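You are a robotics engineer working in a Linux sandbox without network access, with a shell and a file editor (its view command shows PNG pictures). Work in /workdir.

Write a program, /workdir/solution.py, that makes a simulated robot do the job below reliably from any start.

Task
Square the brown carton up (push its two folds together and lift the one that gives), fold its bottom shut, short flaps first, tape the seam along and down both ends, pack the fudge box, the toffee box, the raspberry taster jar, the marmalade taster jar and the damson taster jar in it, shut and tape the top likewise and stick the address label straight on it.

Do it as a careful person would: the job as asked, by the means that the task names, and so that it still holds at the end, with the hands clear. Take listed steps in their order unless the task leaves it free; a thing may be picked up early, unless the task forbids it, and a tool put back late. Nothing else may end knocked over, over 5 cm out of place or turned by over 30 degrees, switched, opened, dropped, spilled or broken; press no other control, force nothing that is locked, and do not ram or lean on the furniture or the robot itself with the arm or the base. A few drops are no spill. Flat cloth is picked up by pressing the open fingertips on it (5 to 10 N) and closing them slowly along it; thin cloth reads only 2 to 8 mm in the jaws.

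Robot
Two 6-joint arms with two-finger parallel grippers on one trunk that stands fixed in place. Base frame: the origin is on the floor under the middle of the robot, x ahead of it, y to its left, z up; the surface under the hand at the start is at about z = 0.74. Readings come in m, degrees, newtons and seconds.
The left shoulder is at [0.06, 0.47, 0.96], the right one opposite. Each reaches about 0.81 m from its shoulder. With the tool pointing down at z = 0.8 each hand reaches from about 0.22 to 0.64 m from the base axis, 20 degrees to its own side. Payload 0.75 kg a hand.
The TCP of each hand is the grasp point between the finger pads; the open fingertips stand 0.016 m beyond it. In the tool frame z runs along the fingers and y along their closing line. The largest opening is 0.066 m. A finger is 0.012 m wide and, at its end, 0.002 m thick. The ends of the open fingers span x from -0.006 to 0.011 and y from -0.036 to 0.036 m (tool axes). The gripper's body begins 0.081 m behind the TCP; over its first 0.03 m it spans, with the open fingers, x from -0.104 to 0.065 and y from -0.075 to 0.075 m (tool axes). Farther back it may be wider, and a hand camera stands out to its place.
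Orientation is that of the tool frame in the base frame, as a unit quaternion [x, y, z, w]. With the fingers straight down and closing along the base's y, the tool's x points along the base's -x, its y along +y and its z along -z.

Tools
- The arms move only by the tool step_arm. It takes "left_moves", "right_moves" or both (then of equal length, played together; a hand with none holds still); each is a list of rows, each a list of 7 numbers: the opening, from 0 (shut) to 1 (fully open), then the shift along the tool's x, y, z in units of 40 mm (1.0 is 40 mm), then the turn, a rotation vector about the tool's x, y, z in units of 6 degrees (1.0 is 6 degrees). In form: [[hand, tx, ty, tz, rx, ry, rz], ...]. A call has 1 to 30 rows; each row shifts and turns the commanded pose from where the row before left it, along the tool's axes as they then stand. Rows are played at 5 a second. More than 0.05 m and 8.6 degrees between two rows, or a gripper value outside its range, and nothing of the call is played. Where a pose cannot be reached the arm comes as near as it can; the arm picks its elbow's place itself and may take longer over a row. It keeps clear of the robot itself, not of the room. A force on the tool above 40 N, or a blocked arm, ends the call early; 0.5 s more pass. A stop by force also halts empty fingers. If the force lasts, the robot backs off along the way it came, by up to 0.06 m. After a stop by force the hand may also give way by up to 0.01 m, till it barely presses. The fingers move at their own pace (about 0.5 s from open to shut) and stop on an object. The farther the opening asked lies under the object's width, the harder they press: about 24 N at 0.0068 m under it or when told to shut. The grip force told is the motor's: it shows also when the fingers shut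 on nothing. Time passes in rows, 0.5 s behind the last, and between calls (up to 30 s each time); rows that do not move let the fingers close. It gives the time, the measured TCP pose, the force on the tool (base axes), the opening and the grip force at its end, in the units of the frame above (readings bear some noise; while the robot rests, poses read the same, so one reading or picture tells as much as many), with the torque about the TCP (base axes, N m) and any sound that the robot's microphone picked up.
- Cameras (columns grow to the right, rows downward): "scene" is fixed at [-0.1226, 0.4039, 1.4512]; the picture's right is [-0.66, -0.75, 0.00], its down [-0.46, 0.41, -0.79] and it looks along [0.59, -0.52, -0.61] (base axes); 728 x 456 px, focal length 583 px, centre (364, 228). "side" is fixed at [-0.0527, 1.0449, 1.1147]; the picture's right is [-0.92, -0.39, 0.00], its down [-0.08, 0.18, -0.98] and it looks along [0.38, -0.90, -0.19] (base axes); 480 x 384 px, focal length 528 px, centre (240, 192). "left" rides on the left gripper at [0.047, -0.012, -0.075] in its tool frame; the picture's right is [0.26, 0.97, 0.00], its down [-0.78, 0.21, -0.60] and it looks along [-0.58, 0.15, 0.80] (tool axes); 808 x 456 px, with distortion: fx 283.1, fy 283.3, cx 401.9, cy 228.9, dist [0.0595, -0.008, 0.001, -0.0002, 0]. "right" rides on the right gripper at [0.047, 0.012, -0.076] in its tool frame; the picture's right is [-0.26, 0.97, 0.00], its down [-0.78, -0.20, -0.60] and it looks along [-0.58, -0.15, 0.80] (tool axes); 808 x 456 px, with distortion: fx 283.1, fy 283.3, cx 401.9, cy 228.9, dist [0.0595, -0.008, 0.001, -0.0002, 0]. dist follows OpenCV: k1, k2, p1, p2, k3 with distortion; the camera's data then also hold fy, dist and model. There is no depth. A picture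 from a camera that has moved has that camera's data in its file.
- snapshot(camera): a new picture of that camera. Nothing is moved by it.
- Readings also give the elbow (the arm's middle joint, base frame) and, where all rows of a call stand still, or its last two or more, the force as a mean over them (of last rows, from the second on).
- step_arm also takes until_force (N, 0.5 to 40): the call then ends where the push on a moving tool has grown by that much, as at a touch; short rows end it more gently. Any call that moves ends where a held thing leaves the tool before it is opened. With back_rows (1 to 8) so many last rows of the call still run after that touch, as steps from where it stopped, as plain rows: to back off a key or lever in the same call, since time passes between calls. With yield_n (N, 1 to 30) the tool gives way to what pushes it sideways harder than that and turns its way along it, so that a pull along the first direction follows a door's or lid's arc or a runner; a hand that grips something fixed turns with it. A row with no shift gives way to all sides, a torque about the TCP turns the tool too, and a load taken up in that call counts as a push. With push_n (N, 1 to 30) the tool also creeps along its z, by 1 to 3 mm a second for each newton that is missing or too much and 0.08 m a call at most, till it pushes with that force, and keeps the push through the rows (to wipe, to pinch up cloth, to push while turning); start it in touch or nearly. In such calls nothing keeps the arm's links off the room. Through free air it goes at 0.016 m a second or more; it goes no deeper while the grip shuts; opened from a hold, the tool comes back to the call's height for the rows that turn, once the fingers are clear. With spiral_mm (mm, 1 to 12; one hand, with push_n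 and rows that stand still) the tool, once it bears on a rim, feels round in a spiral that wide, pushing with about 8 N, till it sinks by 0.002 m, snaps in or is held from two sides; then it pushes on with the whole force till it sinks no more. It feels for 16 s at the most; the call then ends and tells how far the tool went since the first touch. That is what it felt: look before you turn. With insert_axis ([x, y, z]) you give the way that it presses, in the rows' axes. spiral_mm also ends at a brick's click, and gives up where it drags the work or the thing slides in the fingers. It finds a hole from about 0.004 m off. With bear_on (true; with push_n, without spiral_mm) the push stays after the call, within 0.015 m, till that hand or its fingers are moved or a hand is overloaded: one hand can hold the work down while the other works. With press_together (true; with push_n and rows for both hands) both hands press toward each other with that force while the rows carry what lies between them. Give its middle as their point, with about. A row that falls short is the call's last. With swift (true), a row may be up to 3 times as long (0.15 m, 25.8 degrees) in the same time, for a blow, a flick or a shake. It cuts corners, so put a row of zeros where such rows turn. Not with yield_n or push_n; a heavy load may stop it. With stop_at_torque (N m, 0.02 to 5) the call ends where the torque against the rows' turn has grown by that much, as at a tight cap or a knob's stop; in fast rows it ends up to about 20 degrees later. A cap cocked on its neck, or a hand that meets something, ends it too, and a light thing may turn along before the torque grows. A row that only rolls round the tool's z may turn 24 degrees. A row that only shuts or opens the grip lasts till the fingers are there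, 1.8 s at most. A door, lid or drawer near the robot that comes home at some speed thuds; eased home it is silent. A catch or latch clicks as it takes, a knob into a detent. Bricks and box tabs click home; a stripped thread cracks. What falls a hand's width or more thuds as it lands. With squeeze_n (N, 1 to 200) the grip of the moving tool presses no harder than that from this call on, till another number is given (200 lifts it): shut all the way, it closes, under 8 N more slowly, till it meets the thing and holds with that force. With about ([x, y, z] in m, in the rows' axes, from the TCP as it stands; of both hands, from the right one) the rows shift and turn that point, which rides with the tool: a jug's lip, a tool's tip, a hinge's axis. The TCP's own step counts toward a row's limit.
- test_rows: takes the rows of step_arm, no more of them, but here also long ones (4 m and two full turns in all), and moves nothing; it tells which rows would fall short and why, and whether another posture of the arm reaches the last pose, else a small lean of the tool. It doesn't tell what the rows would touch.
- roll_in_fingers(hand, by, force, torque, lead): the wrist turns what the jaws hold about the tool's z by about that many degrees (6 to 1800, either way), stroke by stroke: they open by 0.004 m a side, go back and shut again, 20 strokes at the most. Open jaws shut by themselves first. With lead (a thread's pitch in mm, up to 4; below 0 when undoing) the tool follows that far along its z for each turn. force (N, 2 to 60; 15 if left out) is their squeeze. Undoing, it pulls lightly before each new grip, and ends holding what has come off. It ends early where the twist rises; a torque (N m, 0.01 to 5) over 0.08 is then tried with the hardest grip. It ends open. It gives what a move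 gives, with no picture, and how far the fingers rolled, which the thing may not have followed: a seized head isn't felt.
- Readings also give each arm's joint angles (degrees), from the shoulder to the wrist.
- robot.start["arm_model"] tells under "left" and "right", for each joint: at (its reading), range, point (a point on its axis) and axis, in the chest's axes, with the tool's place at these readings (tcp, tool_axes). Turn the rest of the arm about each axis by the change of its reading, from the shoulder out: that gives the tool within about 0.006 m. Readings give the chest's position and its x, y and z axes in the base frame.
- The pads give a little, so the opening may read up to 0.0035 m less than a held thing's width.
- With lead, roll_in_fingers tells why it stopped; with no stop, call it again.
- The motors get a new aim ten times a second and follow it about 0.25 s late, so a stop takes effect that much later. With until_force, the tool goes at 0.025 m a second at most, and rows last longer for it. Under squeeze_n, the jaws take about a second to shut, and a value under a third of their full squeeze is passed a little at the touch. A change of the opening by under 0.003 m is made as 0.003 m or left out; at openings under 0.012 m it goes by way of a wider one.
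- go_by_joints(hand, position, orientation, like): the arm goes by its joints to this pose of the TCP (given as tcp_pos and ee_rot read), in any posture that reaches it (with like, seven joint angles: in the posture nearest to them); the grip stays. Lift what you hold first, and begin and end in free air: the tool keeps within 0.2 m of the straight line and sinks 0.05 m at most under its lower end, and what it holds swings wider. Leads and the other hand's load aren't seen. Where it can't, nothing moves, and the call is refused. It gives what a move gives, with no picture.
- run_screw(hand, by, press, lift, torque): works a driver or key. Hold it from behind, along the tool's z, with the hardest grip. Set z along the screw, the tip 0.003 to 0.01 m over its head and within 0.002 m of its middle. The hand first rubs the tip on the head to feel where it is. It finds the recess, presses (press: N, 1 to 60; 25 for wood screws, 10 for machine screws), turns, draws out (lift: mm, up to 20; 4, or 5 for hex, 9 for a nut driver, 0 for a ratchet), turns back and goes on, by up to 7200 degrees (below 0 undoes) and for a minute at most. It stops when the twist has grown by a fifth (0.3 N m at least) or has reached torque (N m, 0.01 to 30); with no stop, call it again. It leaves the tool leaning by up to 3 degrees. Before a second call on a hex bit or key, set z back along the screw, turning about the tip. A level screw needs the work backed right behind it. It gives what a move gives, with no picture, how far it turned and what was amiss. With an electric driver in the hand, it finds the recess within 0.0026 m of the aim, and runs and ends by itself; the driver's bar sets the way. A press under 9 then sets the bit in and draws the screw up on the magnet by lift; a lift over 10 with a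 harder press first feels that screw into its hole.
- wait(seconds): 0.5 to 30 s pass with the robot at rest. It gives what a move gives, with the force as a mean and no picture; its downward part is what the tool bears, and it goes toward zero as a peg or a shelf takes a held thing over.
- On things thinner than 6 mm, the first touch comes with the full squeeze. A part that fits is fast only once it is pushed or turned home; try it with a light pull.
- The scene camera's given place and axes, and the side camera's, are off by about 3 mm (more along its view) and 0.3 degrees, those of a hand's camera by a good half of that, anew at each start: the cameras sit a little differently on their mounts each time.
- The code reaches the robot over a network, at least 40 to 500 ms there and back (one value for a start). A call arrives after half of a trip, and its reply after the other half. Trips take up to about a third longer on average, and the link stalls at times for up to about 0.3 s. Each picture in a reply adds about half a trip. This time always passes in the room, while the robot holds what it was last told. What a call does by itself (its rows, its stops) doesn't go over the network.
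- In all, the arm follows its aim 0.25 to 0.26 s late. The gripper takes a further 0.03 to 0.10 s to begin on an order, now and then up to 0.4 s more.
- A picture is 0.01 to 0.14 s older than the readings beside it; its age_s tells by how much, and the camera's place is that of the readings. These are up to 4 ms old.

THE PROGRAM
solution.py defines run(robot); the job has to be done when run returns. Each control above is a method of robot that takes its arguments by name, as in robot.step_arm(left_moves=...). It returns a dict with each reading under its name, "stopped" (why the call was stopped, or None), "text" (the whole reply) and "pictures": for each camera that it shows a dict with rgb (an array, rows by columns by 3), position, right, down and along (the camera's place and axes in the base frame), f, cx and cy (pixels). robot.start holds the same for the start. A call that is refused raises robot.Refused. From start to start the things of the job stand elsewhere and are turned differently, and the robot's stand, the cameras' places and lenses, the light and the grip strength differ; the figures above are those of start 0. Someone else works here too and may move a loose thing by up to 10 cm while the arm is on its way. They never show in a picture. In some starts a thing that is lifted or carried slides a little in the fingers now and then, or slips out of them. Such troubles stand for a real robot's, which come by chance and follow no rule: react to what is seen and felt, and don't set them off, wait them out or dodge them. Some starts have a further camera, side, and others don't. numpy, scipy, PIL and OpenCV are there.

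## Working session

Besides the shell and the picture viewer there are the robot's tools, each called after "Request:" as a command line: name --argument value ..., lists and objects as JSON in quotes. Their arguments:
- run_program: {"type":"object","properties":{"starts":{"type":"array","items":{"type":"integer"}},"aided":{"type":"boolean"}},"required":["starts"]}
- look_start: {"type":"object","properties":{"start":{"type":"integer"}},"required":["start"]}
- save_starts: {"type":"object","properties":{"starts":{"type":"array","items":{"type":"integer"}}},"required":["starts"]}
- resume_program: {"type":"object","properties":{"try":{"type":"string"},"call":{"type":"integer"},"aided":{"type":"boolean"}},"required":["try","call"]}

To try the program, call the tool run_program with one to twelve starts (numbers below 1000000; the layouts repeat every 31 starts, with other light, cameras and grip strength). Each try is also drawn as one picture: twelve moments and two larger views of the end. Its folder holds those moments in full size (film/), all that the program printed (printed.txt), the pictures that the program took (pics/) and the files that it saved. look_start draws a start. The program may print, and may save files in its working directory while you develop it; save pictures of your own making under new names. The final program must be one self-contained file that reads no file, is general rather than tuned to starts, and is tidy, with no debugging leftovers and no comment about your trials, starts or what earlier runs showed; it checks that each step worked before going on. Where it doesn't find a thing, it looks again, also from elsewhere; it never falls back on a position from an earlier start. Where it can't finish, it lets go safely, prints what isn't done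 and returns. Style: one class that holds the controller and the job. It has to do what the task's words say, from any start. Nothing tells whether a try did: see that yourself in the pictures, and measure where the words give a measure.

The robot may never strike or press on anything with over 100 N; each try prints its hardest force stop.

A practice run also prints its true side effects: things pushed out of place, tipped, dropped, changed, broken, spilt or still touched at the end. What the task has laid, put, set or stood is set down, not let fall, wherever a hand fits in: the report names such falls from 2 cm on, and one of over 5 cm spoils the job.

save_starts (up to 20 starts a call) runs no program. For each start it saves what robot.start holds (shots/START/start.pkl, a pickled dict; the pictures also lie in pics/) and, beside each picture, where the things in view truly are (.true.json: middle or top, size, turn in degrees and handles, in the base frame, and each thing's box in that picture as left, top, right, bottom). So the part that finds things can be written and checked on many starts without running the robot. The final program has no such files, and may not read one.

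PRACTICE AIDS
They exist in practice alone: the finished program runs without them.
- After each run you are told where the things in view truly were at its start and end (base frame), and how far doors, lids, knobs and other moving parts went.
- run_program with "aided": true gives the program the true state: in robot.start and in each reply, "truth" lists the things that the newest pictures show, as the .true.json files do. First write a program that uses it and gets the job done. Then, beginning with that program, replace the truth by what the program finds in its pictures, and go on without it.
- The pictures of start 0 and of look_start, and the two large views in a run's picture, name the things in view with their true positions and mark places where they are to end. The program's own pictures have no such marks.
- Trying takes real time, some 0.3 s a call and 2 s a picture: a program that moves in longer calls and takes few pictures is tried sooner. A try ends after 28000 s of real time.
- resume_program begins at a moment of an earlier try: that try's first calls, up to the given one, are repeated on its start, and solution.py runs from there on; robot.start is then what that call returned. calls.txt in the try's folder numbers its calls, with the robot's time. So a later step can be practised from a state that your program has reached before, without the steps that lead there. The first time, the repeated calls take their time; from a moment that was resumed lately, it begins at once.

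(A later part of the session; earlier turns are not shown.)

```bash
cd /workdir && ls -la && ls bak | tail -20 && cat dev/drop.py
```

```text
total 204
drwxr-xr-x  11 agent agent   4096 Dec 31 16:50 .
drwxr-xr-x  22 root  root    4096 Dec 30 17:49 ..
drwxr-xr-x   2 agent agent   4096 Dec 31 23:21 __pycache__
drwxr-xr-x   2 agent agent   4096 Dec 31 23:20 bak
drwxr-xr-x   2 agent agent   4096 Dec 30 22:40 ck
drwxr-xr-x   3 agent agent   4096 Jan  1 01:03 dev
drwxr-xr-x   2 agent agent   4096 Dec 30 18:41 pics
drwxr-xr-x 149 agent agent   4096 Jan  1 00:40 runs
drwxr-xr-x  33 agent agent   4096 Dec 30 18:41 shots
-rw-r--r--   1 agent agent 136670 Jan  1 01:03 solution.py
drwxr-xr-x   2 agent agent   4096 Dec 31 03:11 src
drwxr-xr-x   3 agent agent   4096 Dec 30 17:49 start0
final_081.py
src_073.tgz
src_075.tgz
src_076.tgz
src_077.tgz
src_078.tgz
src_081.tgz
def run(robot):
    d=Dev(robot,ck=CK if type(robot).__name__!='Mock' else None); d.cams={'*':('scene',)}; d.budget=14
    d.go(4)
    def truth(tag):
        if d.mock: return
        d.snap('scene','right'); t=d.robot.fresh.get('red tape gun'); d.log('TRUE',tag,t and (mm(t['centre']),round(t['yaw']),t['tilt']),'home',mm(d.gun_place[0]),round(d.gun_place[1]))
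    try:
        for k,(roll,x,y,yaw) in enumerate([(-135,0.03,0,-30),(76,0.03,0.04,25),(82,0.03,0.03,35),(70,0.03,0.03,30)]):
            x,y=(d.gun_place or d.places['tape gun'])[0]+[x,y]
            if d.mock:
                if not d.gun_place: d.take_gun(); d.let_go('right',1); d.move(right=d.over_gun(0.1,1))
                d.fetch_gun(LIES[k],Fit(np.array([x,y]),yaw,1,1,1,None)); continue
            d.attempt(d.take_gun); d.see_gun(); A,oo=gun_in_hand(d.seat)
            for pitch in range(20,-30,-2):
                G=turn(Z,yaw)@gun_rolled(pitch,max(roll,-88)); o=np.array([x,y,TABLE+0.006-(GUN@G.T)[:,2].min()]); R=G@A.T
                a=Aim(o-R@oo,R,0.0); q=inverse('right',a.p,a.R); ld=d.load['right']; d.load['right']=ld[:0]
                ok=pitch<8 and leeway(q)>0 and d.clearance('right',q,1.0,d.obstacles('tape gun'))>0.003; d.load['right']=ld
                if ok: break
            else: d.log('no pose',k); d.return_gun(); continue
            d.log('drop',k,'pitch',pitch)
            try:
                d.travel(right=shifted(a,Z*0.04)); d.move(0.05,right=a); d.grip('right',1.0); d.move(0.24,right=shifted(a,-a.R[:,2]*0.09,grip=1.0))
            except Mishap as m: d.log('harness',m); d.grip('right',1.0)
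            truth('dropped')
            d.recover(Mishap('test'))
            if roll<-90:
                m=fallen_model(LIES[3]); f,_=d.find('tape gun',[m],np.r_[x,y,GUN_MIDDLE],yaw,30,['right']); d.fetch_gun(LIES[3]._replace(release=(15,-135)),f); truth('face')
            d.attempt(d.return_gun,3); truth('back')
        print('done')
    except (Exception,Stop) as e:
        d.log('WARN failed',traceback.format_exc()[-400:]); print('failed',repr(e)); truth('end')
CK='084_start203/4'
```

```bash
cd /workdir && cat src/g_tape.py
```

```text
    # ---------------------------------------------------------------- taping

    def hold_gun(self, twist=0.0):
        self.gun_axes, origin = gun_in_hand(np.r_[twist, self.seat[1:]])
        self.contact['right'], self.load['right'] = origin + self.gun_axes @ ROLLER, origin + GUN @ self.gun_axes.T

    def see_gun(self):
        """Measures by the hand's own camera how the gun lies in the fingers; tells whether it can be used so."""
        self.check_gun()
        (view,), (p, R) = self.pictures('right'), self.pose('right')
        view = view._replace(position=R.T @ (view.position - p), axes=R.T @ view.axes, clear=np.ones_like(view.clear))
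        model, doubt = posed(MODELS['tape gun'], -Z * GUN_MIDDLE), np.array([5, 0, 1, 100, 5]) * 1e-4
        fits = [refine([view], model, gun_in_hand, np.array([0, droop, slide, 0, 0.0]), (16, 8, 3), doubt)
                for droop in (0, 8) for slide in (-8, 0, 8)]
        self.seat, edges = max(fits, key=lambda pair: pair[1])
        self.debug('seat', self.seat.round(1), round(edges, 2))
        self.hold_gun()
        return edges > 0.15 and -6 < self.seat[1] < 14 and self.seat[2] > -20

    def check_gun(self):
        self.check(0.019 < self.width('right') < 0.029, 'the tape gun is not in the fingers')

    def over_gun(self, up, grip):
        """The hand above the gun's place. It tilts as it rises, or its wrist would come straight."""
        home = self.gun_home
        return Aim(home.p + Z * up, turn(np.cross(Z, home.p - shoulder('right')), -up * 130) @ home.R, grip)

    @staticmethod
    def gun_grasp(place, yaw):
        tool = frame([sin(GUN_TILT), 0, -cos(GUN_TILT)], x=X)
        grasps = [Aim(np.r_[place, GUN_MIDDLE] + turn(Z, yaw) @ HANDLE, turn(Z, yaw + askew) @ tool, 0.9) for askew in (0, -3, 3, -6, -9, 6)]
        return max(grasps, key=lambda aim: min(6, leeway(inverse('right', aim.p, aim.R))))

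    def fallen_grasp(self, lie, place, yaw):
        """The easiest way to take the gun where it has fallen and to bring it down at its own place.

        Held by its handle, it droops until that meets the hand."""
        R, origin = turn(Z, yaw) @ gun_rolled(lie.pitch, lie.roll), np.r_[place, TABLE + lie.height]
        tips = origin + (R @ ROLL + Z * 0.018 if lie.by_roll else R @ (HANDLE * [1, 1, 0]) - Z * 0.014)
        blocks, options = [*self.obstacles('tape gun'), Block(origin + R @ ROLLER, R, np.array([0.015, 0.015, 0.03]))], []
        for tilt, heading, askew in itertools.product(range(-36, 37, 12), (0, 180), (0, 20, 40) if lie is ON_FACE else (0,)):
            aim, home = self.upright_aim(tips, yaw + heading, tilt, 1.0), turn(Z, self.gun_place[1] + askew)
            droop = 0 if lie.by_roll else GUN_TILT + 10 - math.degrees(math.asin(aim.R[:, 2] @ R[:, 0]))
            sag, goal = turn(np.cross(Z, R[:, 0]), droop), home @ gun_rolled(*lie.release)
            swing, hanging = goal @ R.T, (origin + GUN @ R.T - aim.p) @ sag.T
            foot = np.r_[self.gun_place[0], TABLE + 0.004 - (GUN @ goal[2]).min()] - home[:, 1] * 0.048 * sin(lie.release[1])
            down = Aim(foot + swing @ (aim.p - origin), swing @ (sag.T if lie is ON_FACE else np.eye(3)) @ aim.R, 0.0)
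            up = 0.05 + max(0.0, TABLE - aim.p[2] - hanging[:, 2].min())
            way = [aim, shifted(aim, Z * 0.06), self.above('right', aim, up), down, self.above('right', down, 0.05 if lie is ON_FACE else up)]
            ease = min(0.5, self.ease('right', way, blocks), gap(foot + GUN @ goal.T, self.obstacles('table', 'tape gun')).min() / 0.01)
            options.append((ease - (abs(droop or tilt) + askew) / 300, way, hanging @ aim.R))
        return max(options, key=lambda option: option[0])

    def fetch_gun(self, lie, found):
        """Brings the fallen gun to its place. From its face it is stood on edge, and from an edge it is let tip onto its side."""
        for near in (False, True):
            if near:
                found, _ = self.find('tape gun', [found.model], np.r_[found.place, GUN_MIDDLE], found.yaw, 10, ['right'], from_here=True)
            self.blocks['tape gun'] = [moved(slab((-0.15, 0.15), (-0.04, 0.04), (TABLE, TABLE + 2 * lie.height)), found.place, found.yaw)]
            ease, (aim, over, lifted, down, aloft), load = self.fallen_grasp(lie, found.place, found.yaw)
            self.debug('fallen grasp', lie[:2], round(ease, 2), np.round(aim.R[:, 2], 2), np.round(down.R[:, 2], 2), np.round(down.p, 3))
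            self.check(ease > -0.5, 'the tape gun cannot be taken where it has fallen')
            self.travel(right=over)
            self.settle('right')
        self.move(0.05, right=aim)
        self.grip('right', 0)
        self.mark('fallen gun taken')
        self.check(abs(self.width('right') - (0.052 if lie.by_roll else 0.022)) < 0.009, 'the tape gun is not in the fingers')
        self.held['right'], self.load['right'] = 'tape gun', load
        self.move(0.06, right=lifted._replace(grip=0.0))
        self.travel(right=aloft)
        self.move(0.04, hold=1, right=down)
        self.mark('leant')
        self.let_go('right', 1.0)
        self.record('tape gun', *self.gun_place)
        self.move(0.08, right=shifted(down, -down.R[:, 2] * 0.07, grip=1.0))
        self.mark('tipped')

    def seek_gun(self):
        """Finds the fallen gun, and sees to it that it lies where it can be taken for use."""
        models = [MODELS['tape gun'], *map(fallen_model, LIES[1:])]
        for _ in range(4):
            found, _ = self.find('tape gun', models, np.r_[self.places['tape gun'][0], GUN_MIDDLE], 0, 180, ['right'])
            self.record('tape gun', found.place, found.yaw)
            lie = next(lie for lie, model in zip(LIES, models) if model is found.model)
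            if lie is ON_SIDE and self.ease('right', [self.gun_grasp(found.place, found.yaw)], self.obstacles('table', 'tape gun')) > 0:
                self.gun_fallen = False
                return
            self.fetch_gun(lie, found)
        raise Mishap('the tape gun does not stay on its side')

    def take_gun(self):
        if self.gun_fallen:
            self.seek_gun()
        for _ in range(4):
            for up in (0.07, 0.035):
                self.gun_home = self.gun_grasp(*self.places['tape gun'])
                self.travel(right=self.over_gun(up, 1.0))
                if self.locate('tape gun', 'right', from_here=True) > 0.012:
                    break
            else:
                break
        self.gun_home, self.gun_place = self.gun_grasp(*self.places['tape gun']), self.gun_place or self.places['tape gun']
        self.travel(right=self.over_gun(0.035, 0.9))
        self.move(0.08, right=self.gun_home)
        self.settle('right')
        self.grip('right', 0)
        self.check_gun()
        self.held['right'], self.gun_width, self.seat = 'tape gun', self.width('right'), np.zeros(5)
        self.gun_out = True
        self.hold_gun()
        self.move(0.08, right=self.over_gun(0.08, 0.0))
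        self.mark('gun taken')

    def gun_aim(self, along, up, lean):
        """The roller's middle over the seam; a positive lean points the nose along it."""
        R = turn(Z, self.yaw) @ turn(X, lean) @ np.column_stack([-Z, -Y, -X]) @ self.gun_axes.T
        return Aim(self.on_carton(along, 0, up) - R @ self.contact['right'], R, 0.0)

    def dab(self, stretch, harder):
        """Presses the roller on place after place; rolled under load, the gun would slip.

        It still twists a little, and prises the jaws apart by as much."""
        normal, across = self.way(np.sign(stretch.along), 0, 0) if stretch.along else -Z, self.way(0, 1, 0)
        press, sense, sunk, aside = self.way(stretch.along, 0, -stretch.down) * harder, -1 if stretch.along < 0 else 1, 0.0, 0.0
        for place in stretch.places:
            for _ in range(3):
                aim = shifted(self.gun_aim(*place), normal * sunk + across * aside, push=press / 12)
                self.move(0.05, hold=2, right=[aim, aim, aim._replace(push=press)])
                self.note(place)
                self.check_gun()
                meant = aim.p + aim.R @ self.contact['right'] - across * aside
                self.hold_gun(sense * 6.5 * max(0.0, (self.width('right') - self.gun_width) * 1000 - 0.1) ** 0.72)
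                astray = self.point('right', self.contact['right']) - meant
                sunk, aside = np.clip(sunk + astray @ normal, -0.015, 0.01), np.clip(aside - astray @ across / 2, -0.012, 0.012)
                self.move(right=aim)
                if abs(astray @ normal) < 0.004 and abs(astray[2]) < 0.009:
                    break
        self.move(0.05, right=shifted(self.aim['right'], -normal * 0.008, push=(0, 0, 0)))

    def tape_stretch(self, stretch):
        """Dabs until the tape has been heard to come off the roll as often as it should."""
        self.move(0.05, right=[self.gun_aim(*place) for place in stretch.way])
        for harder in (1, 1.15, 1.3):
            self.check(self.see_gun(), 'the tape gun has slipped in the fingers')
            self.move(0.05, right=self.gun_aim(*stretch.way[-1]))
            self.settle('right')
            self.rips = 0
            self.dab(stretch, harder)
            self.debug('rips', self.rips, 'of', stretch.rips)
            if self.rips >= stretch.rips - (harder > 1.2):
                return
        self.return_gun()
        raise Mishap('the tape does not stick')

    def hold_flaps(self, aim):
        self.held['left'], self.weight = 'flaps', aim
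        self.move(0.08, left=aim)

    def beside_seam(self, force=0.0):
        return self.push_aim('far', 90, 0.02, 0.03, self.tool(32, 10, 0), 0.0, force)

    def step_aside(self):
        """The left hand leaves the seam, which the tape now holds, and steadies the carton by its far flap."""
        left, beside = self.weight._replace(push=(0, 0, 0)), self.beside_seam()
        self.move(left=[left, shifted(left, self.way(0.03, 0, 0.04)), shifted(left, self.way(0.03, 0.08, 0.04)), shifted(beside, Z * 0.04), beside])
        self.hold_flaps(self.beside_seam(10))

    def tape_on(self):
        """Tapes the stretches that are left: up the first end, along the top and down the last end."""
        self.hold_flaps(self.weight)
        if self.held['right'] and not self.see_gun():
            self.return_gun()
        if not self.held['right']:
            self.take_gun()
            self.check(self.see_gun(), 'the tape gun has slipped in the fingers')
        along, up, lean = self.untaped[0].way[0]
        self.travel(right=self.gun_aim(along, up + 0.025 * (up > 0), lean))
        while self.untaped:
            if len(self.untaped) == 2 and self.weight.grip:
                self.step_aside()
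            self.tape_stretch(self.untaped[0])
            self.mark(f'stretch {len(self.untaped)}')
            self.untaped.pop(0)

    def return_gun(self):
        """Lays the gun down where it was; its nose touches first, and it turns level in the fingers."""
        if not self.held['right']:
            self.take_gun()
        self.gun_home = self.gun_grasp(*self.gun_place)
        self.travel(right=self.over_gun(0.08, 0.0))
        self.see_gun()
        slid = self.gun_home.R @ self.gun_axes @ X * self.seat[2] / 1000 * [1, 1, 0]
        self.move(0.08, right=shifted(self.over_gun(0.04, 0.0), slid))
        self.settle('right')
        self.move(0.03, right=shifted(self.gun_home, slid, grip=0.0), hold=2)
        self.mark('gun down')
        self.let_go('right', 0.8)
        self.record('tape gun', *self.gun_place)
        self.move(0.08, right=self.over_gun(0.07, 1.0))
        self.check(self.locate('tape gun', 'right', from_here=True) < 0.03, 'the tape gun is not in its place')
        self.gun_out = False

    def put_gun_away(self):
        """If it has fallen so that it cannot be taken up again, the rest of the job goes on without it."""
        try:
            if self.gun_out:
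                self.attempt(self.return_gun)
        except Mishap as mishap:
            self.recover(mishap)
            self.check(not self.held['right'], 'the tape gun cannot be laid down')
            self.undone = ['laying the tape gun back']

    def tape(self):
        try:
            self.attempt(self.tape_on, 4)
            self.move(0.08, right=[self.gun_aim(*place) for place in ((END + 0.02, -0.02, -50), (END + 0.035, 0.04, -15), (0.1, 0.08, 0))])
            self.hold_gun()
        finally:
            self.held['left'] = None
        left = self.weight._replace(push=(0, 0, 0))
        self.move(left=[left, shifted(left, self.way(0, 0.02, 0.06))])

    def taped_share(self):
        """How much of the seam the tape is seen to cover; its colour is deeper than the board's."""
        views = self.locate_carton()
        points = [[self.on_carton(along, across, 0.002) for along in np.linspace(-0.095, 0.095, 12)] for across in (-0.01, 0.01, -0.05, 0.05)]
        saturation = top_view(views, np.array(points))[1]
        return np.mean(saturation[:2].min(0) - saturation[2:].max(0) > 0.1)

    def seal(self):
        """Folds the upper flaps shut, unless tape holds them already, and tapes what is left of the seam."""
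        if self.held['right']:
            self.put_gun_away()
        share = self.taped_share() if self.flaps['far'] == 90 else 0
        if share < 0.15:
            self.locate_carton(*LONG)
            self.shut()
            self.untaped, self.weight = list(STRETCHES), self.aim['left']
            self.mark('seal')
        elif self.untaped or share < 0.7:
            self.travel(left=shifted(self.beside_seam(), Z * 0.04))
            self.untaped, self.weight = self.untaped or list(STRETCHES), self.beside_seam(10)
        if self.untaped:
            self.tape()
        self.put_gun_away()
        self.check(self.taped_share() >= 0.7, 'the tape does not cover the seam')
        self.mark('taped')
```

```bash
cd /workdir && ls -la --time-style=full-iso runs | tail -32; ls -la --time-style=full-iso bak; tail -3 solution.py
```

```text
drwxr-xr-x   4 agent agent 4096 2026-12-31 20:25:43.472536664 +0000 077_start118
drwxr-xr-x   4 agent agent 4096 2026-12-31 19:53:48.816466685 +0000 077_start120
drwxr-xr-x   4 agent agent 4096 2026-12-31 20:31:10.556548619 +0000 077_start93
drwxr-xr-x   4 agent agent 4096 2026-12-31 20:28:22.744542486 +0000 077_start97
drwxr-xr-x   4 agent agent 4096 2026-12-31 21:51:19.932724398 +0000 078_start110
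drwxr-xr-x   4 agent agent 4096 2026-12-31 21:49:07.320719551 +0000 078_start111
drwxr-xr-x   4 agent agent 4096 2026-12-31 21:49:51.344721160 +0000 078_start114
drwxr-xr-x   4 agent agent 4096 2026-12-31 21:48:46.544718792 +0000 078_start115
drwxr-xr-x   4 agent agent 4096 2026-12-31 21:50:59.488723651 +0000 078_start116
drwxr-xr-x   4 agent agent 4096 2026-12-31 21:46:05.832712918 +0000 078_start119
drwxr-xr-x   4 agent agent 4096 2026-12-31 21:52:58.680728007 +0000 078_start122
drwxr-xr-x   4 agent agent 4096 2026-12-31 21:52:12.924726335 +0000 078_start123
drwxr-xr-x   4 agent agent 4096 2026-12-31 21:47:46.100716583 +0000 078_start138
drwxr-xr-x   4 agent agent 4096 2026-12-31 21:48:13.724717592 +0000 078_start151
drwxr-xr-x   4 agent agent 4096 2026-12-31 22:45:14.396842615 +0000 079_start122
drwxr-xr-x   4 agent agent 4096 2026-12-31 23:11:26.496900074 +0000 080_start122
drwxr-xr-x   4 agent agent 4096 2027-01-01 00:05:20.993018292 +0000 081_start187
drwxr-xr-x   4 agent agent 4096 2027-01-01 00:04:03.117015446 +0000 081_start188
drwxr-xr-x   4 agent agent 4096 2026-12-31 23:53:51.476993091 +0000 081_start189
drwxr-xr-x   4 agent agent 4096 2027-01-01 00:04:06.353015564 +0000 081_start191
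drwxr-xr-x   4 agent agent 4096 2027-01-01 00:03:13.707049850 +0000 081_start192
drwxr-xr-x   4 agent agent 4096 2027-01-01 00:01:43.957010360 +0000 081_start194
drwxr-xr-x   4 agent agent 4096 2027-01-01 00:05:22.441018345 +0000 081_start198
drwxr-xr-x   4 agent agent 4096 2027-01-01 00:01:09.205009090 +0000 081_start199
drwxr-xr-x   4 agent agent 4096 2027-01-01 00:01:31.717009912 +0000 081_start203
drwxr-xr-x   4 agent agent 4096 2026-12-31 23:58:38.137003568 +0000 081_start215
drwxr-xr-x   4 agent agent 4096 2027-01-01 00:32:29.504236351 +0000 082_start189
drwxr-xr-x   4 agent agent 4096 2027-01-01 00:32:27.800236288 +0000 082_start203
drwxr-xr-x   4 agent agent 4096 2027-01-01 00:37:23.828247108 +0000 083_start189
drwxr-xr-x   4 agent agent 4096 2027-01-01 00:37:59.500248412 +0000 083_start203
drwxr-xr-x   4 agent agent 4096 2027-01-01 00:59:06.668294726 +0000 084_start194
drwxr-xr-x   4 agent agent 4096 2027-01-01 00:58:51.352294166 +0000 084_start203
total 496
drwxr-xr-x  2 agent agent   4096 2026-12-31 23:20:25.672919780 +0000 .
drwxr-xr-x 11 agent agent   4096 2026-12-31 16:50:04.888063770 +0000 ..
-rw-r--r--  1 agent agent 113748 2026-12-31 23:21:07.115782617 +0000 final_081.py
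-rw-r--r--  1 agent agent  59744 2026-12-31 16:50:04.908063770 +0000 src_073.tgz
-rw-r--r--  1 agent agent  60469 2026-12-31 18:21:30.880264278 +0000 src_075.tgz
-rw-r--r--  1 agent agent  61931 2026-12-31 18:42:58.188311328 +0000 src_076.tgz
-rw-r--r--  1 agent agent  62478 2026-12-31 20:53:51.320598354 +0000 src_077.tgz
-rw-r--r--  1 agent agent  62986 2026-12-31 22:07:41.652760279 +0000 src_078.tgz
-rw-r--r--  1 agent agent  63970 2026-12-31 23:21:07.132921296 +0000 src_081.tgz
    except (Exception,Stop) as e:
        d.log('WARN failed',traceback.format_exc()[-400:]); print('failed',repr(e)); truth('end')
CK='084_start203/4'
```

Request:
resume_program --try "084_start203" --call 228 --aided true

```text
start 203: the program ran to its end; ended at 516 s after 100 calls; force stops 0; side effects: none; picture: runs/085_start203/film.png
truly, at the start (base frame, m): brown carton middle [0.31, 0.013, 0.742], turned -77.0 degrees; fudge box middle [0.564, -0.099, 0.754], turned -116.0 degrees; brown carton inside top [0.267, 0.003, 0.818], turned -77.0 degrees; toffee box middle [0.559, -0.194, 0.757], turned 10.0 degrees; raspberry taster jar middle [0.366, 0.203, 0.761], turned -12.0 degrees; marmalade taster jar middle [0.487, 0.096, 0.761], turned -6.0 degrees; damson taster jar middle [0.497, 0.005, 0.761], turned 1.0 degrees; address label middle [0.582, 0.156, 0.815], turned -84.0 degrees; brown carton left top flap middle [0.386, 0.062, 0.748], turned to 0.0 degrees (shut 90.0, open 0.0); brown carton left wall middle [0.303, 0.043, 0.748], turned to 2.0 degrees (shut 90.0, open 0.0); brown carton front top flap middle [0.397, 0.034, 0.742], turned to 0.0 degrees (shut 90.0, open 0.0); brown carton back wall middle [0.345, -0.132, 0.751], turned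 to 178.0 degrees (shut 90.0, open 0.0); brown carton back bottom flap middle [0.259, -0.153, 0.751], turned to 0.0 degrees (shut 90.0, open 0.0); brown carton left bottom flap middle [0.221, 0.023, 0.748], turned to 0.0 degrees (shut 90.0, open 0.0); brown carton back top flap middle [0.432, -0.112, 0.751], turned to 0.0 degrees (shut 90.0, open 0.0); brown carton front bottom flap middle [0.224, -0.007, 0.742], turned to 0.0 degrees (shut 90.0, open 0.0)
truly, at the end (base frame, m): brown carton middle [0.296, 0.125, 0.866], turned -97.0 degrees; fudge box middle [0.44, 0.619, 0.754], turned 180.0 degrees; brown carton inside top [0.372, 0.116, 0.911], turned -97.0 degrees; toffee box middle [0.559, -0.194, 0.757], turned 10.0 degrees; raspberry taster jar middle [0.356, 0.436, 0.761], turned -12.0 degrees; marmalade taster jar middle [0.557, 0.28, 0.761], turned 69.0 degrees; damson taster jar middle [0.419, 0.504, 0.761], turned 91.0 degrees; address label middle [0.582, 0.156, 0.815], turned -84.0 degrees; brown carton front bottom flap middle [0.296, 0.125, 0.955], turned to 0.0 degrees (shut 90.0, open 0.0); brown carton left bottom flap middle [0.384, 0.216, 0.951], turned to -0.0 degrees (shut 90.0, open 0.0); brown carton back bottom flap middle [0.447, 0.095, 0.955], turned to 0.0 degrees (shut 90.0, open 0.0); brown carton left wall middle [0.384, 0.216, 0.866], turned to 85.4 degrees (shut 90.0, open 0.0); red tape gun middle [0.44, -0.284, 0.775], turned 14.0 degrees; brown carton right bottom flap middle [0.359, 0.005, 0.951], turned to 0.9 degrees (shut 90.0, open 0.0); brown carton back wall middle [0.447, 0.095, 0.866], turned to 94.6 degrees (shut 90.0, open 0.0); brown carton right wall middle [0.359, 0.004, 0.866], turned to 85.4 degrees (shut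 90.0, open 0.0)
truly, parts that move: brown carton left top flap turns from 90 (shut) to 0 (open) degrees: 0 at the start, 0 to 0 on the way, -0 at the end; brown carton left wall turns from 90 (shut) to 0 (open) degrees: 2 at the start, 2 to 135 on the way, 85.4 at the end; brown carton front top flap turns from 90 (shut) to 0 (open) degrees: 0 at the start, 0 to 0.3 on the way, 0.3 at the end; brown carton back wall turns from 90 (shut) to 0 (open) degrees: 178 at the start, 45 to 178 on the way, 94.6 at the end; brown carton back bottom flap turns from 90 (shut) to 0 (open) degrees: 0 at the start, 0 to 0 on the way, 0 at the end; brown carton left bottom flap turns from 90 (shut) to 0 (open) degrees: 0 at the start, 0 to 0 on the way, -0 at the end; brown carton back top flap turns from 90 (shut) to 0 (open) degrees: 0 at the start, 0 to 0 on the way, -0 at the end; brown carton front bottom flap turns from 90 (shut) to 0 (open) degrees: 0 at the start, 0 to 0 on the way, 0 at the end
done 4
Mishap: test.
Mishap: the tape gun is nowhere to be seen.
Mishap: the tape gun is nowhere to be seen.
failed Mishap('the tape gun is nowhere to be seen')
```

```bash
cd /workdir && cut -c1-220 runs/085_start203/log.txt | tail -70; ls runs/085_start203 | head -40
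```

```text
233 358s find tape gun  moved[-1,-2] q[0.36 0.99 1.19] err[2,-1] 0.2
237 362s find tape gun  moved[0,0] q[0.39 0.99 0.91] err[2,-1] 0.5
244 371s gun taken l[297,165,1025] b[0,0,4] r[588,-376,861] b[4,1,11] w21.7 | w=89 c[294,40,866] y-89 t90 
246 372s seat [ 0.9 10.  -0.5 -0.  -1.2] 0.39
246 372s drop 0 pitch 2
252 384s TRUE dropped ('[421,-291,792]', -42, 90) home [446,-344] 12
252 384s WARN recover gun taken test
261 399s find tape gun  moved[-63,57] q[0.3  0.96 1.7 ] err[1,-2] 0.0
261 399s fallen grasp (21, -90) 0.5 [ 0.  0. -1.] [-0.04 -0.68 -0.73] [ 0.477 -0.287  0.827]
267 409s find tape gun  moved[1,-1] q[0.28 0.97 1.14] err[2,-3] 0.5
267 409s fallen grasp (21, -90) 0.5 [ 0.  0. -1.] [-0.04 -0.68 -0.73] [ 0.477 -0.287  0.827]
271 414s fallen gun taken l[298,174,1048] b[-2,-1,-6] r[440,-309,808] b[2,-1,3] w53.6 | w=85 w=85 c[290,126,866] y-97 t90 
275 422s leant l[298,174,1048] b[-2,-1,-7] r[474,-295,810] b[3,-3,6] w53.9 | w=85 c[290,126,866] y-97 t90 
278 426s tipped l[298,174,1048] b[-2,-1,-7] r[478,-249,864] b[1,-1,3] | w=85 c[290,126,866] y-97 t90 
280 426s TRUE face ('[435,-283,775]', 14, 165) home [446,-344] 12
292 448s WARN not found tape gun
292 448s WARN recover tipped the tape gun is nowhere to be seen
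309 478s WARN not found tape gun
309 478s WARN recover tipped the tape gun is nowhere to be seen
326 510s WARN not found tape gun
326 510s WARN failed ^^^^^^^^^^^^^^^^
  File "solution.py", line 2313, in find
    try: found,views=super().find(name,models,target,yaw,turns,hands,from_here); model=found.model; kind=K(model)
                     ~~~~~~~~~~~~^^^^^^^^^^^^^^^^^^^^^^^^^^^^^^^^^^^^^^^^^^^^^^
  File "solution.py", line 999, in find
    raise Mishap(f'the {name} is nowhere to be seen')
<run_path>.Mishap: the tape gun is nowhere to be seen

328 510s TRUE end ('[435,-283,775]', 14, 165) home [446,-344] 12
calls.txt
film
film.png
find0233.views
find0237.views
find0261.views
find0267.views
find0292.views
find0309.views
find0326.views
first.pkl
log.txt
pics
printed.txt
solution.py
```

View /workdir/runs/085_start203/film.png

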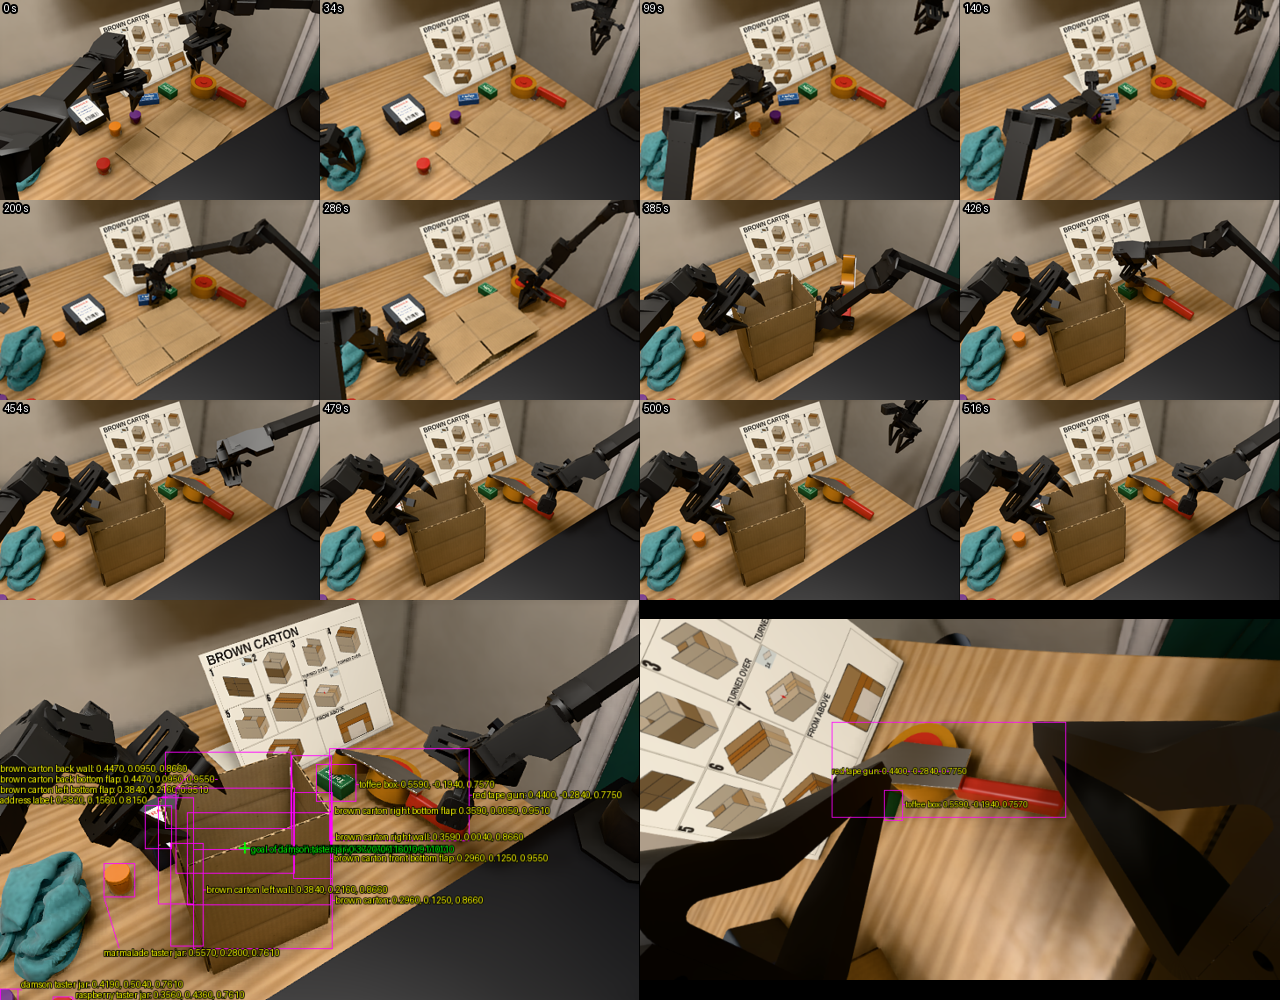

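```bash
cd /workdir && cat dev/edge1.py && grep -n "Lie\b\|ON_FACE\|ON_SIDE\|LIES\|def gun_rolled\|def fallen_model" src/*.py | head -30; sed -n '/^def gun_rolled/,/^def [a-z_]*(.*$/p' src/a_world.py; sed -n '/^def fallen_model/,/^$/p' src/a_world.py; sed -n '/    def find(/,/    def locate(/p' src/c_look.py
```

```text
exec(open('/workdir/dev/pf.py').read().split("if __name__")[0])
import os; rows=[]
for f in [a for a in sys.argv[1:] if a[0]!='-']:
    d=pickle.load(open(f,'rb')); V=[View(*v) for v in d['views'] if v[0]!='left']; t=d['truth'].get('red tape gun')
    if d['name']!='tape gun' or not t: continue
    c=t['centre']; Fs=[fit(V,m,(c[0]+0.03,c[1]-0.02,0),(0.11,0.11,180)) for m in [MODELS['tape gun']]+[fallen_model(e,*eval(os.environ.get('A','()'))) for e in LIES[1:]]]
    F=max(Fs,key=lambda F:(believed(F),2*F.edges+F.tint)); k=[x is F for x in Fs].index(True)
    print(f[-22:-6],'tilt',t['tilt'],'best',k,believed(F),((F.place-c[:2])*1000).round(),round((F.yaw-t['yaw']+180)%360-180,1),*[f'{x.edges:.2f}/{x.tint:.2f}' for x in Fs],round(F.shown,1))
    if '-d' in sys.argv: rows.append(overlay(V,F.model,F,500))
if rows: w=max(r.shape[1] for r in rows); save(np.vstack([np.pad(r,((0,0),(0,w-r.shape[1]),(0,0))) for r in rows]))
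src/a_head.py:54:Lie = namedtuple('Lie', 'pitch roll height by_roll release')
src/a_head.py:55:ON_SIDE, ON_FACE = Lie(0, 0, 0.029, False, (0, 0)), Lie(4, 180, 0.027, False, (1, -88))
src/a_head.py:56:LIES = (ON_SIDE, ON_FACE, Lie(7, 90, 0.046, True, (5, 45)), Lie(21, -90, 0.049, True, (15, -45)))
src/a_world.py:47:def gun_rolled(pitch, roll):
src/a_world.py:51:def fallen_model(lie):
src/g_tape.py:42:        for tilt, heading, askew in itertools.product(range(-36, 37, 12), (0, 180), (0, 20, 40) if lie is ON_FACE else (0,)):
src/g_tape.py:48:            down = Aim(foot + swing @ (aim.p - origin), swing @ (sag.T if lie is ON_FACE else np.eye(3)) @ aim.R, 0.0)
src/g_tape.py:50:            way = [aim, shifted(aim, Z * 0.06), self.above('right', aim, up), down, self.above('right', down, 0.05 if lie is ON_FACE else up)]
src/g_tape.py:82:        models = [MODELS['tape gun'], *map(fallen_model, LIES[1:])]
src/g_tape.py:86:            lie = next(lie for lie, model in zip(LIES, models) if model is found.model)
src/g_tape.py:87:            if lie is ON_SIDE and self.ease('right', [self.gun_grasp(found.place, found.yaw)], self.obstacles('table', 'tape gun')) > 0:
def gun_rolled(pitch, roll):
    return turn(Y, -pitch) @ turn(X, roll)


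def fallen_model(lie):
def fallen_model(lie):
    """The gun when it does not lie on its side: its handle, the roller and both faces of its roll."""
    handle, roller = slab((-0.156, -0.0275), (-0.0268, -0.0062), (-0.0135, 0.0135)), slab((0.129, 0.144), (-0.06, -0.045), (-0.025, 0.025))
    spots = [handle.centre + handle.half * (X * t + face) for t in np.linspace(-0.75, 0.75, 6) for face in (Y, -Y, Z, -Z)]
    model = Model([handle, roller], [ring(*ROLL[:2], z, 0.0536) for z in (-0.0245, 0.0247)], spots, RED, 0.14)
    return posed(model, Z * (TABLE + lie.height), gun_rolled(lie.pitch, lie.roll))

    def find(self, name, models, target, yaw, turns, hands, from_here=False):
        """Looks for a thing near where it was, from one side after another; gives the best model's fit and the pictures."""
        for bearing in (None,) * from_here + (0, 40, -40):
            if bearing is not None:
                aims = self.view_aims(hands, target, bearing, 0.3 if name in GOODS else 0.34)
                if not aims:
                    continue
                self.travel(**aims)
            views, reach = self.pictures(*hands, 'scene'), 0.11 if not bearing else 0.22
            fits = [fit(views, model, (*target[:2], yaw), (reach, reach, turns)) for model in models]
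            found = max(fits, key=lambda found: (believed(found), 2 * found.edges + found.tint))
            if believed(found) and fit(views[:-1], found.model, (*found.place, found.yaw), (0, 0, 0), 0).shown > 0.2:
                return found, views
        raise Mishap(f'the {name} is nowhere to be seen')

    def locate(self, name, *hands, from_here=False):
```

```bash
cd /workdir && export OMP_NUM_THREADS=1 OPENBLAS_NUM_THREADS=1; time python3 dev/edge1.py runs/085_start203/find0292.views runs/085_start203/find0326.views 2>&1 | tail -30
```

```text
tart203/find0292 tilt 165 best 1 False [ 4. -4.] 2.0 0.10/0.48 0.11/0.99 0.09/0.99 0.09/0.94 1.6
tart203/find0326 tilt 165 best 1 False [ 12. -17.] -7.9 0.09/0.39 0.10/0.99 0.10/0.98 0.10/0.79 1.3
real	0m5.393s
user	0m4.941s
sys	0m0.229s
```

```bash
cd /workdir && export OMP_NUM_THREADS=1 OPENBLAS_NUM_THREADS=1; python3 dev/edge1.py -d runs/085_start203/find0292.views runs/085_start203/find0326.views 2>&1 | tail -3; ls -t pics | head -3; ls runs/084_start*/find*.views | wc -l;  python3 dev/edge1.py runs/084_start*/find*.views 2>&1 | grep "tilt 1"; grep -n "def believed" -A4 src/*.py; grep -n "^def ring" -A6 src/*.py; grep -n "^def posed" -A8 src/*.py
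```

```text
tart203/find0292 tilt 165 best 1 False [ 4. -4.] 2.0 0.10/0.48 0.11/0.99 0.09/0.99 0.09/0.94 1.6
tart203/find0326 tilt 165 best 1 False [ 12. -17.] -7.9 0.09/0.39 0.10/0.99 0.10/0.98 0.10/0.79 1.3
a.png
b.png
m1.png
96
tart194/find0578 tilt 176 best 1 True [4. 2.] -0.7 0.13/0.30 0.21/0.64 0.08/0.65 0.10/0.61 1.6
tart194/find0598 tilt 176 best 1 True [4. 2.] -0.9 0.10/0.36 0.20/0.58 0.08/0.58 0.06/0.71 1.6
tart194/find0618 tilt 176 best 1 True [4. 2.] -0.4 0.13/0.31 0.21/0.65 0.07/0.67 0.07/0.72 1.7
tart203/find0575 tilt 176 best 1 True [ 4. -2.] 0.7 0.10/0.49 0.18/0.99 0.11/0.98 0.10/0.81 1.5
tart203/find0595 tilt 176 best 1 True [3. 0.] 0.3 0.12/0.50 0.21/0.96 0.10/0.98 0.09/0.82 1.5
tart203/find0615 tilt 176 best 1 True [ 3. -1.] 0.0 0.07/0.51 0.19/0.96 0.10/0.98 0.10/0.82 1.5
src/a_vision.py:174:def believed(found):
src/a_vision.py-175-    return found.shown > 0.4 and found.edges > found.model.least and (found.tint > 0.3 or not found.model.colour)
src/a_vision.py-176-
src/a_vision.py-177-
src/a_vision.py-178-def likeliest(views, make, values, found, doubt=lambda value: 0):
src/a_world.py:18:def ring(x, y, z, radius):
src/a_world.py-19-    return Block(np.array([x, y, z]), np.eye(3), np.array([radius, radius, 0]))
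src/a_world.py-20-
src/a_world.py-21-
src/a_world.py-22-def posed(model, shift, R=np.eye(3)):
src/a_world.py-23-    blocks, rings = ([Block(R @ part.centre + shift, R @ part.R, part.half) for part in parts] for parts in model[:2])
src/a_world.py-24-    return model._replace(blocks=blocks, rings=rings, spots=np.reshape(model.spots, (-1, 3)) @ R.T + shift)
src/a_world.py:22:def posed(model, shift, R=np.eye(3)):
src/a_world.py-23-    blocks, rings = ([Block(R @ part.centre + shift, R @ part.R, part.half) for part in parts] for parts in model[:2])
src/a_world.py-24-    return model._replace(blocks=blocks, rings=rings, spots=np.reshape(model.spots, (-1, 3)) @ R.T + shift)
src/a_world.py-25-
src/a_world.py-26-
src/a_world.py-27-def jar_model(colour):
src/a_world.py-28-    top, radius = TABLE + JAR.size[2], JAR.size[0] / 2
src/a_world.py-29-    return Model((), [ring(0, 0, top, radius)], [(0.013 * cos(a), 0.013 * sin(a), top) for a in range(0, 360, 60)], colour, 0.17)
src/a_world.py-30-
```

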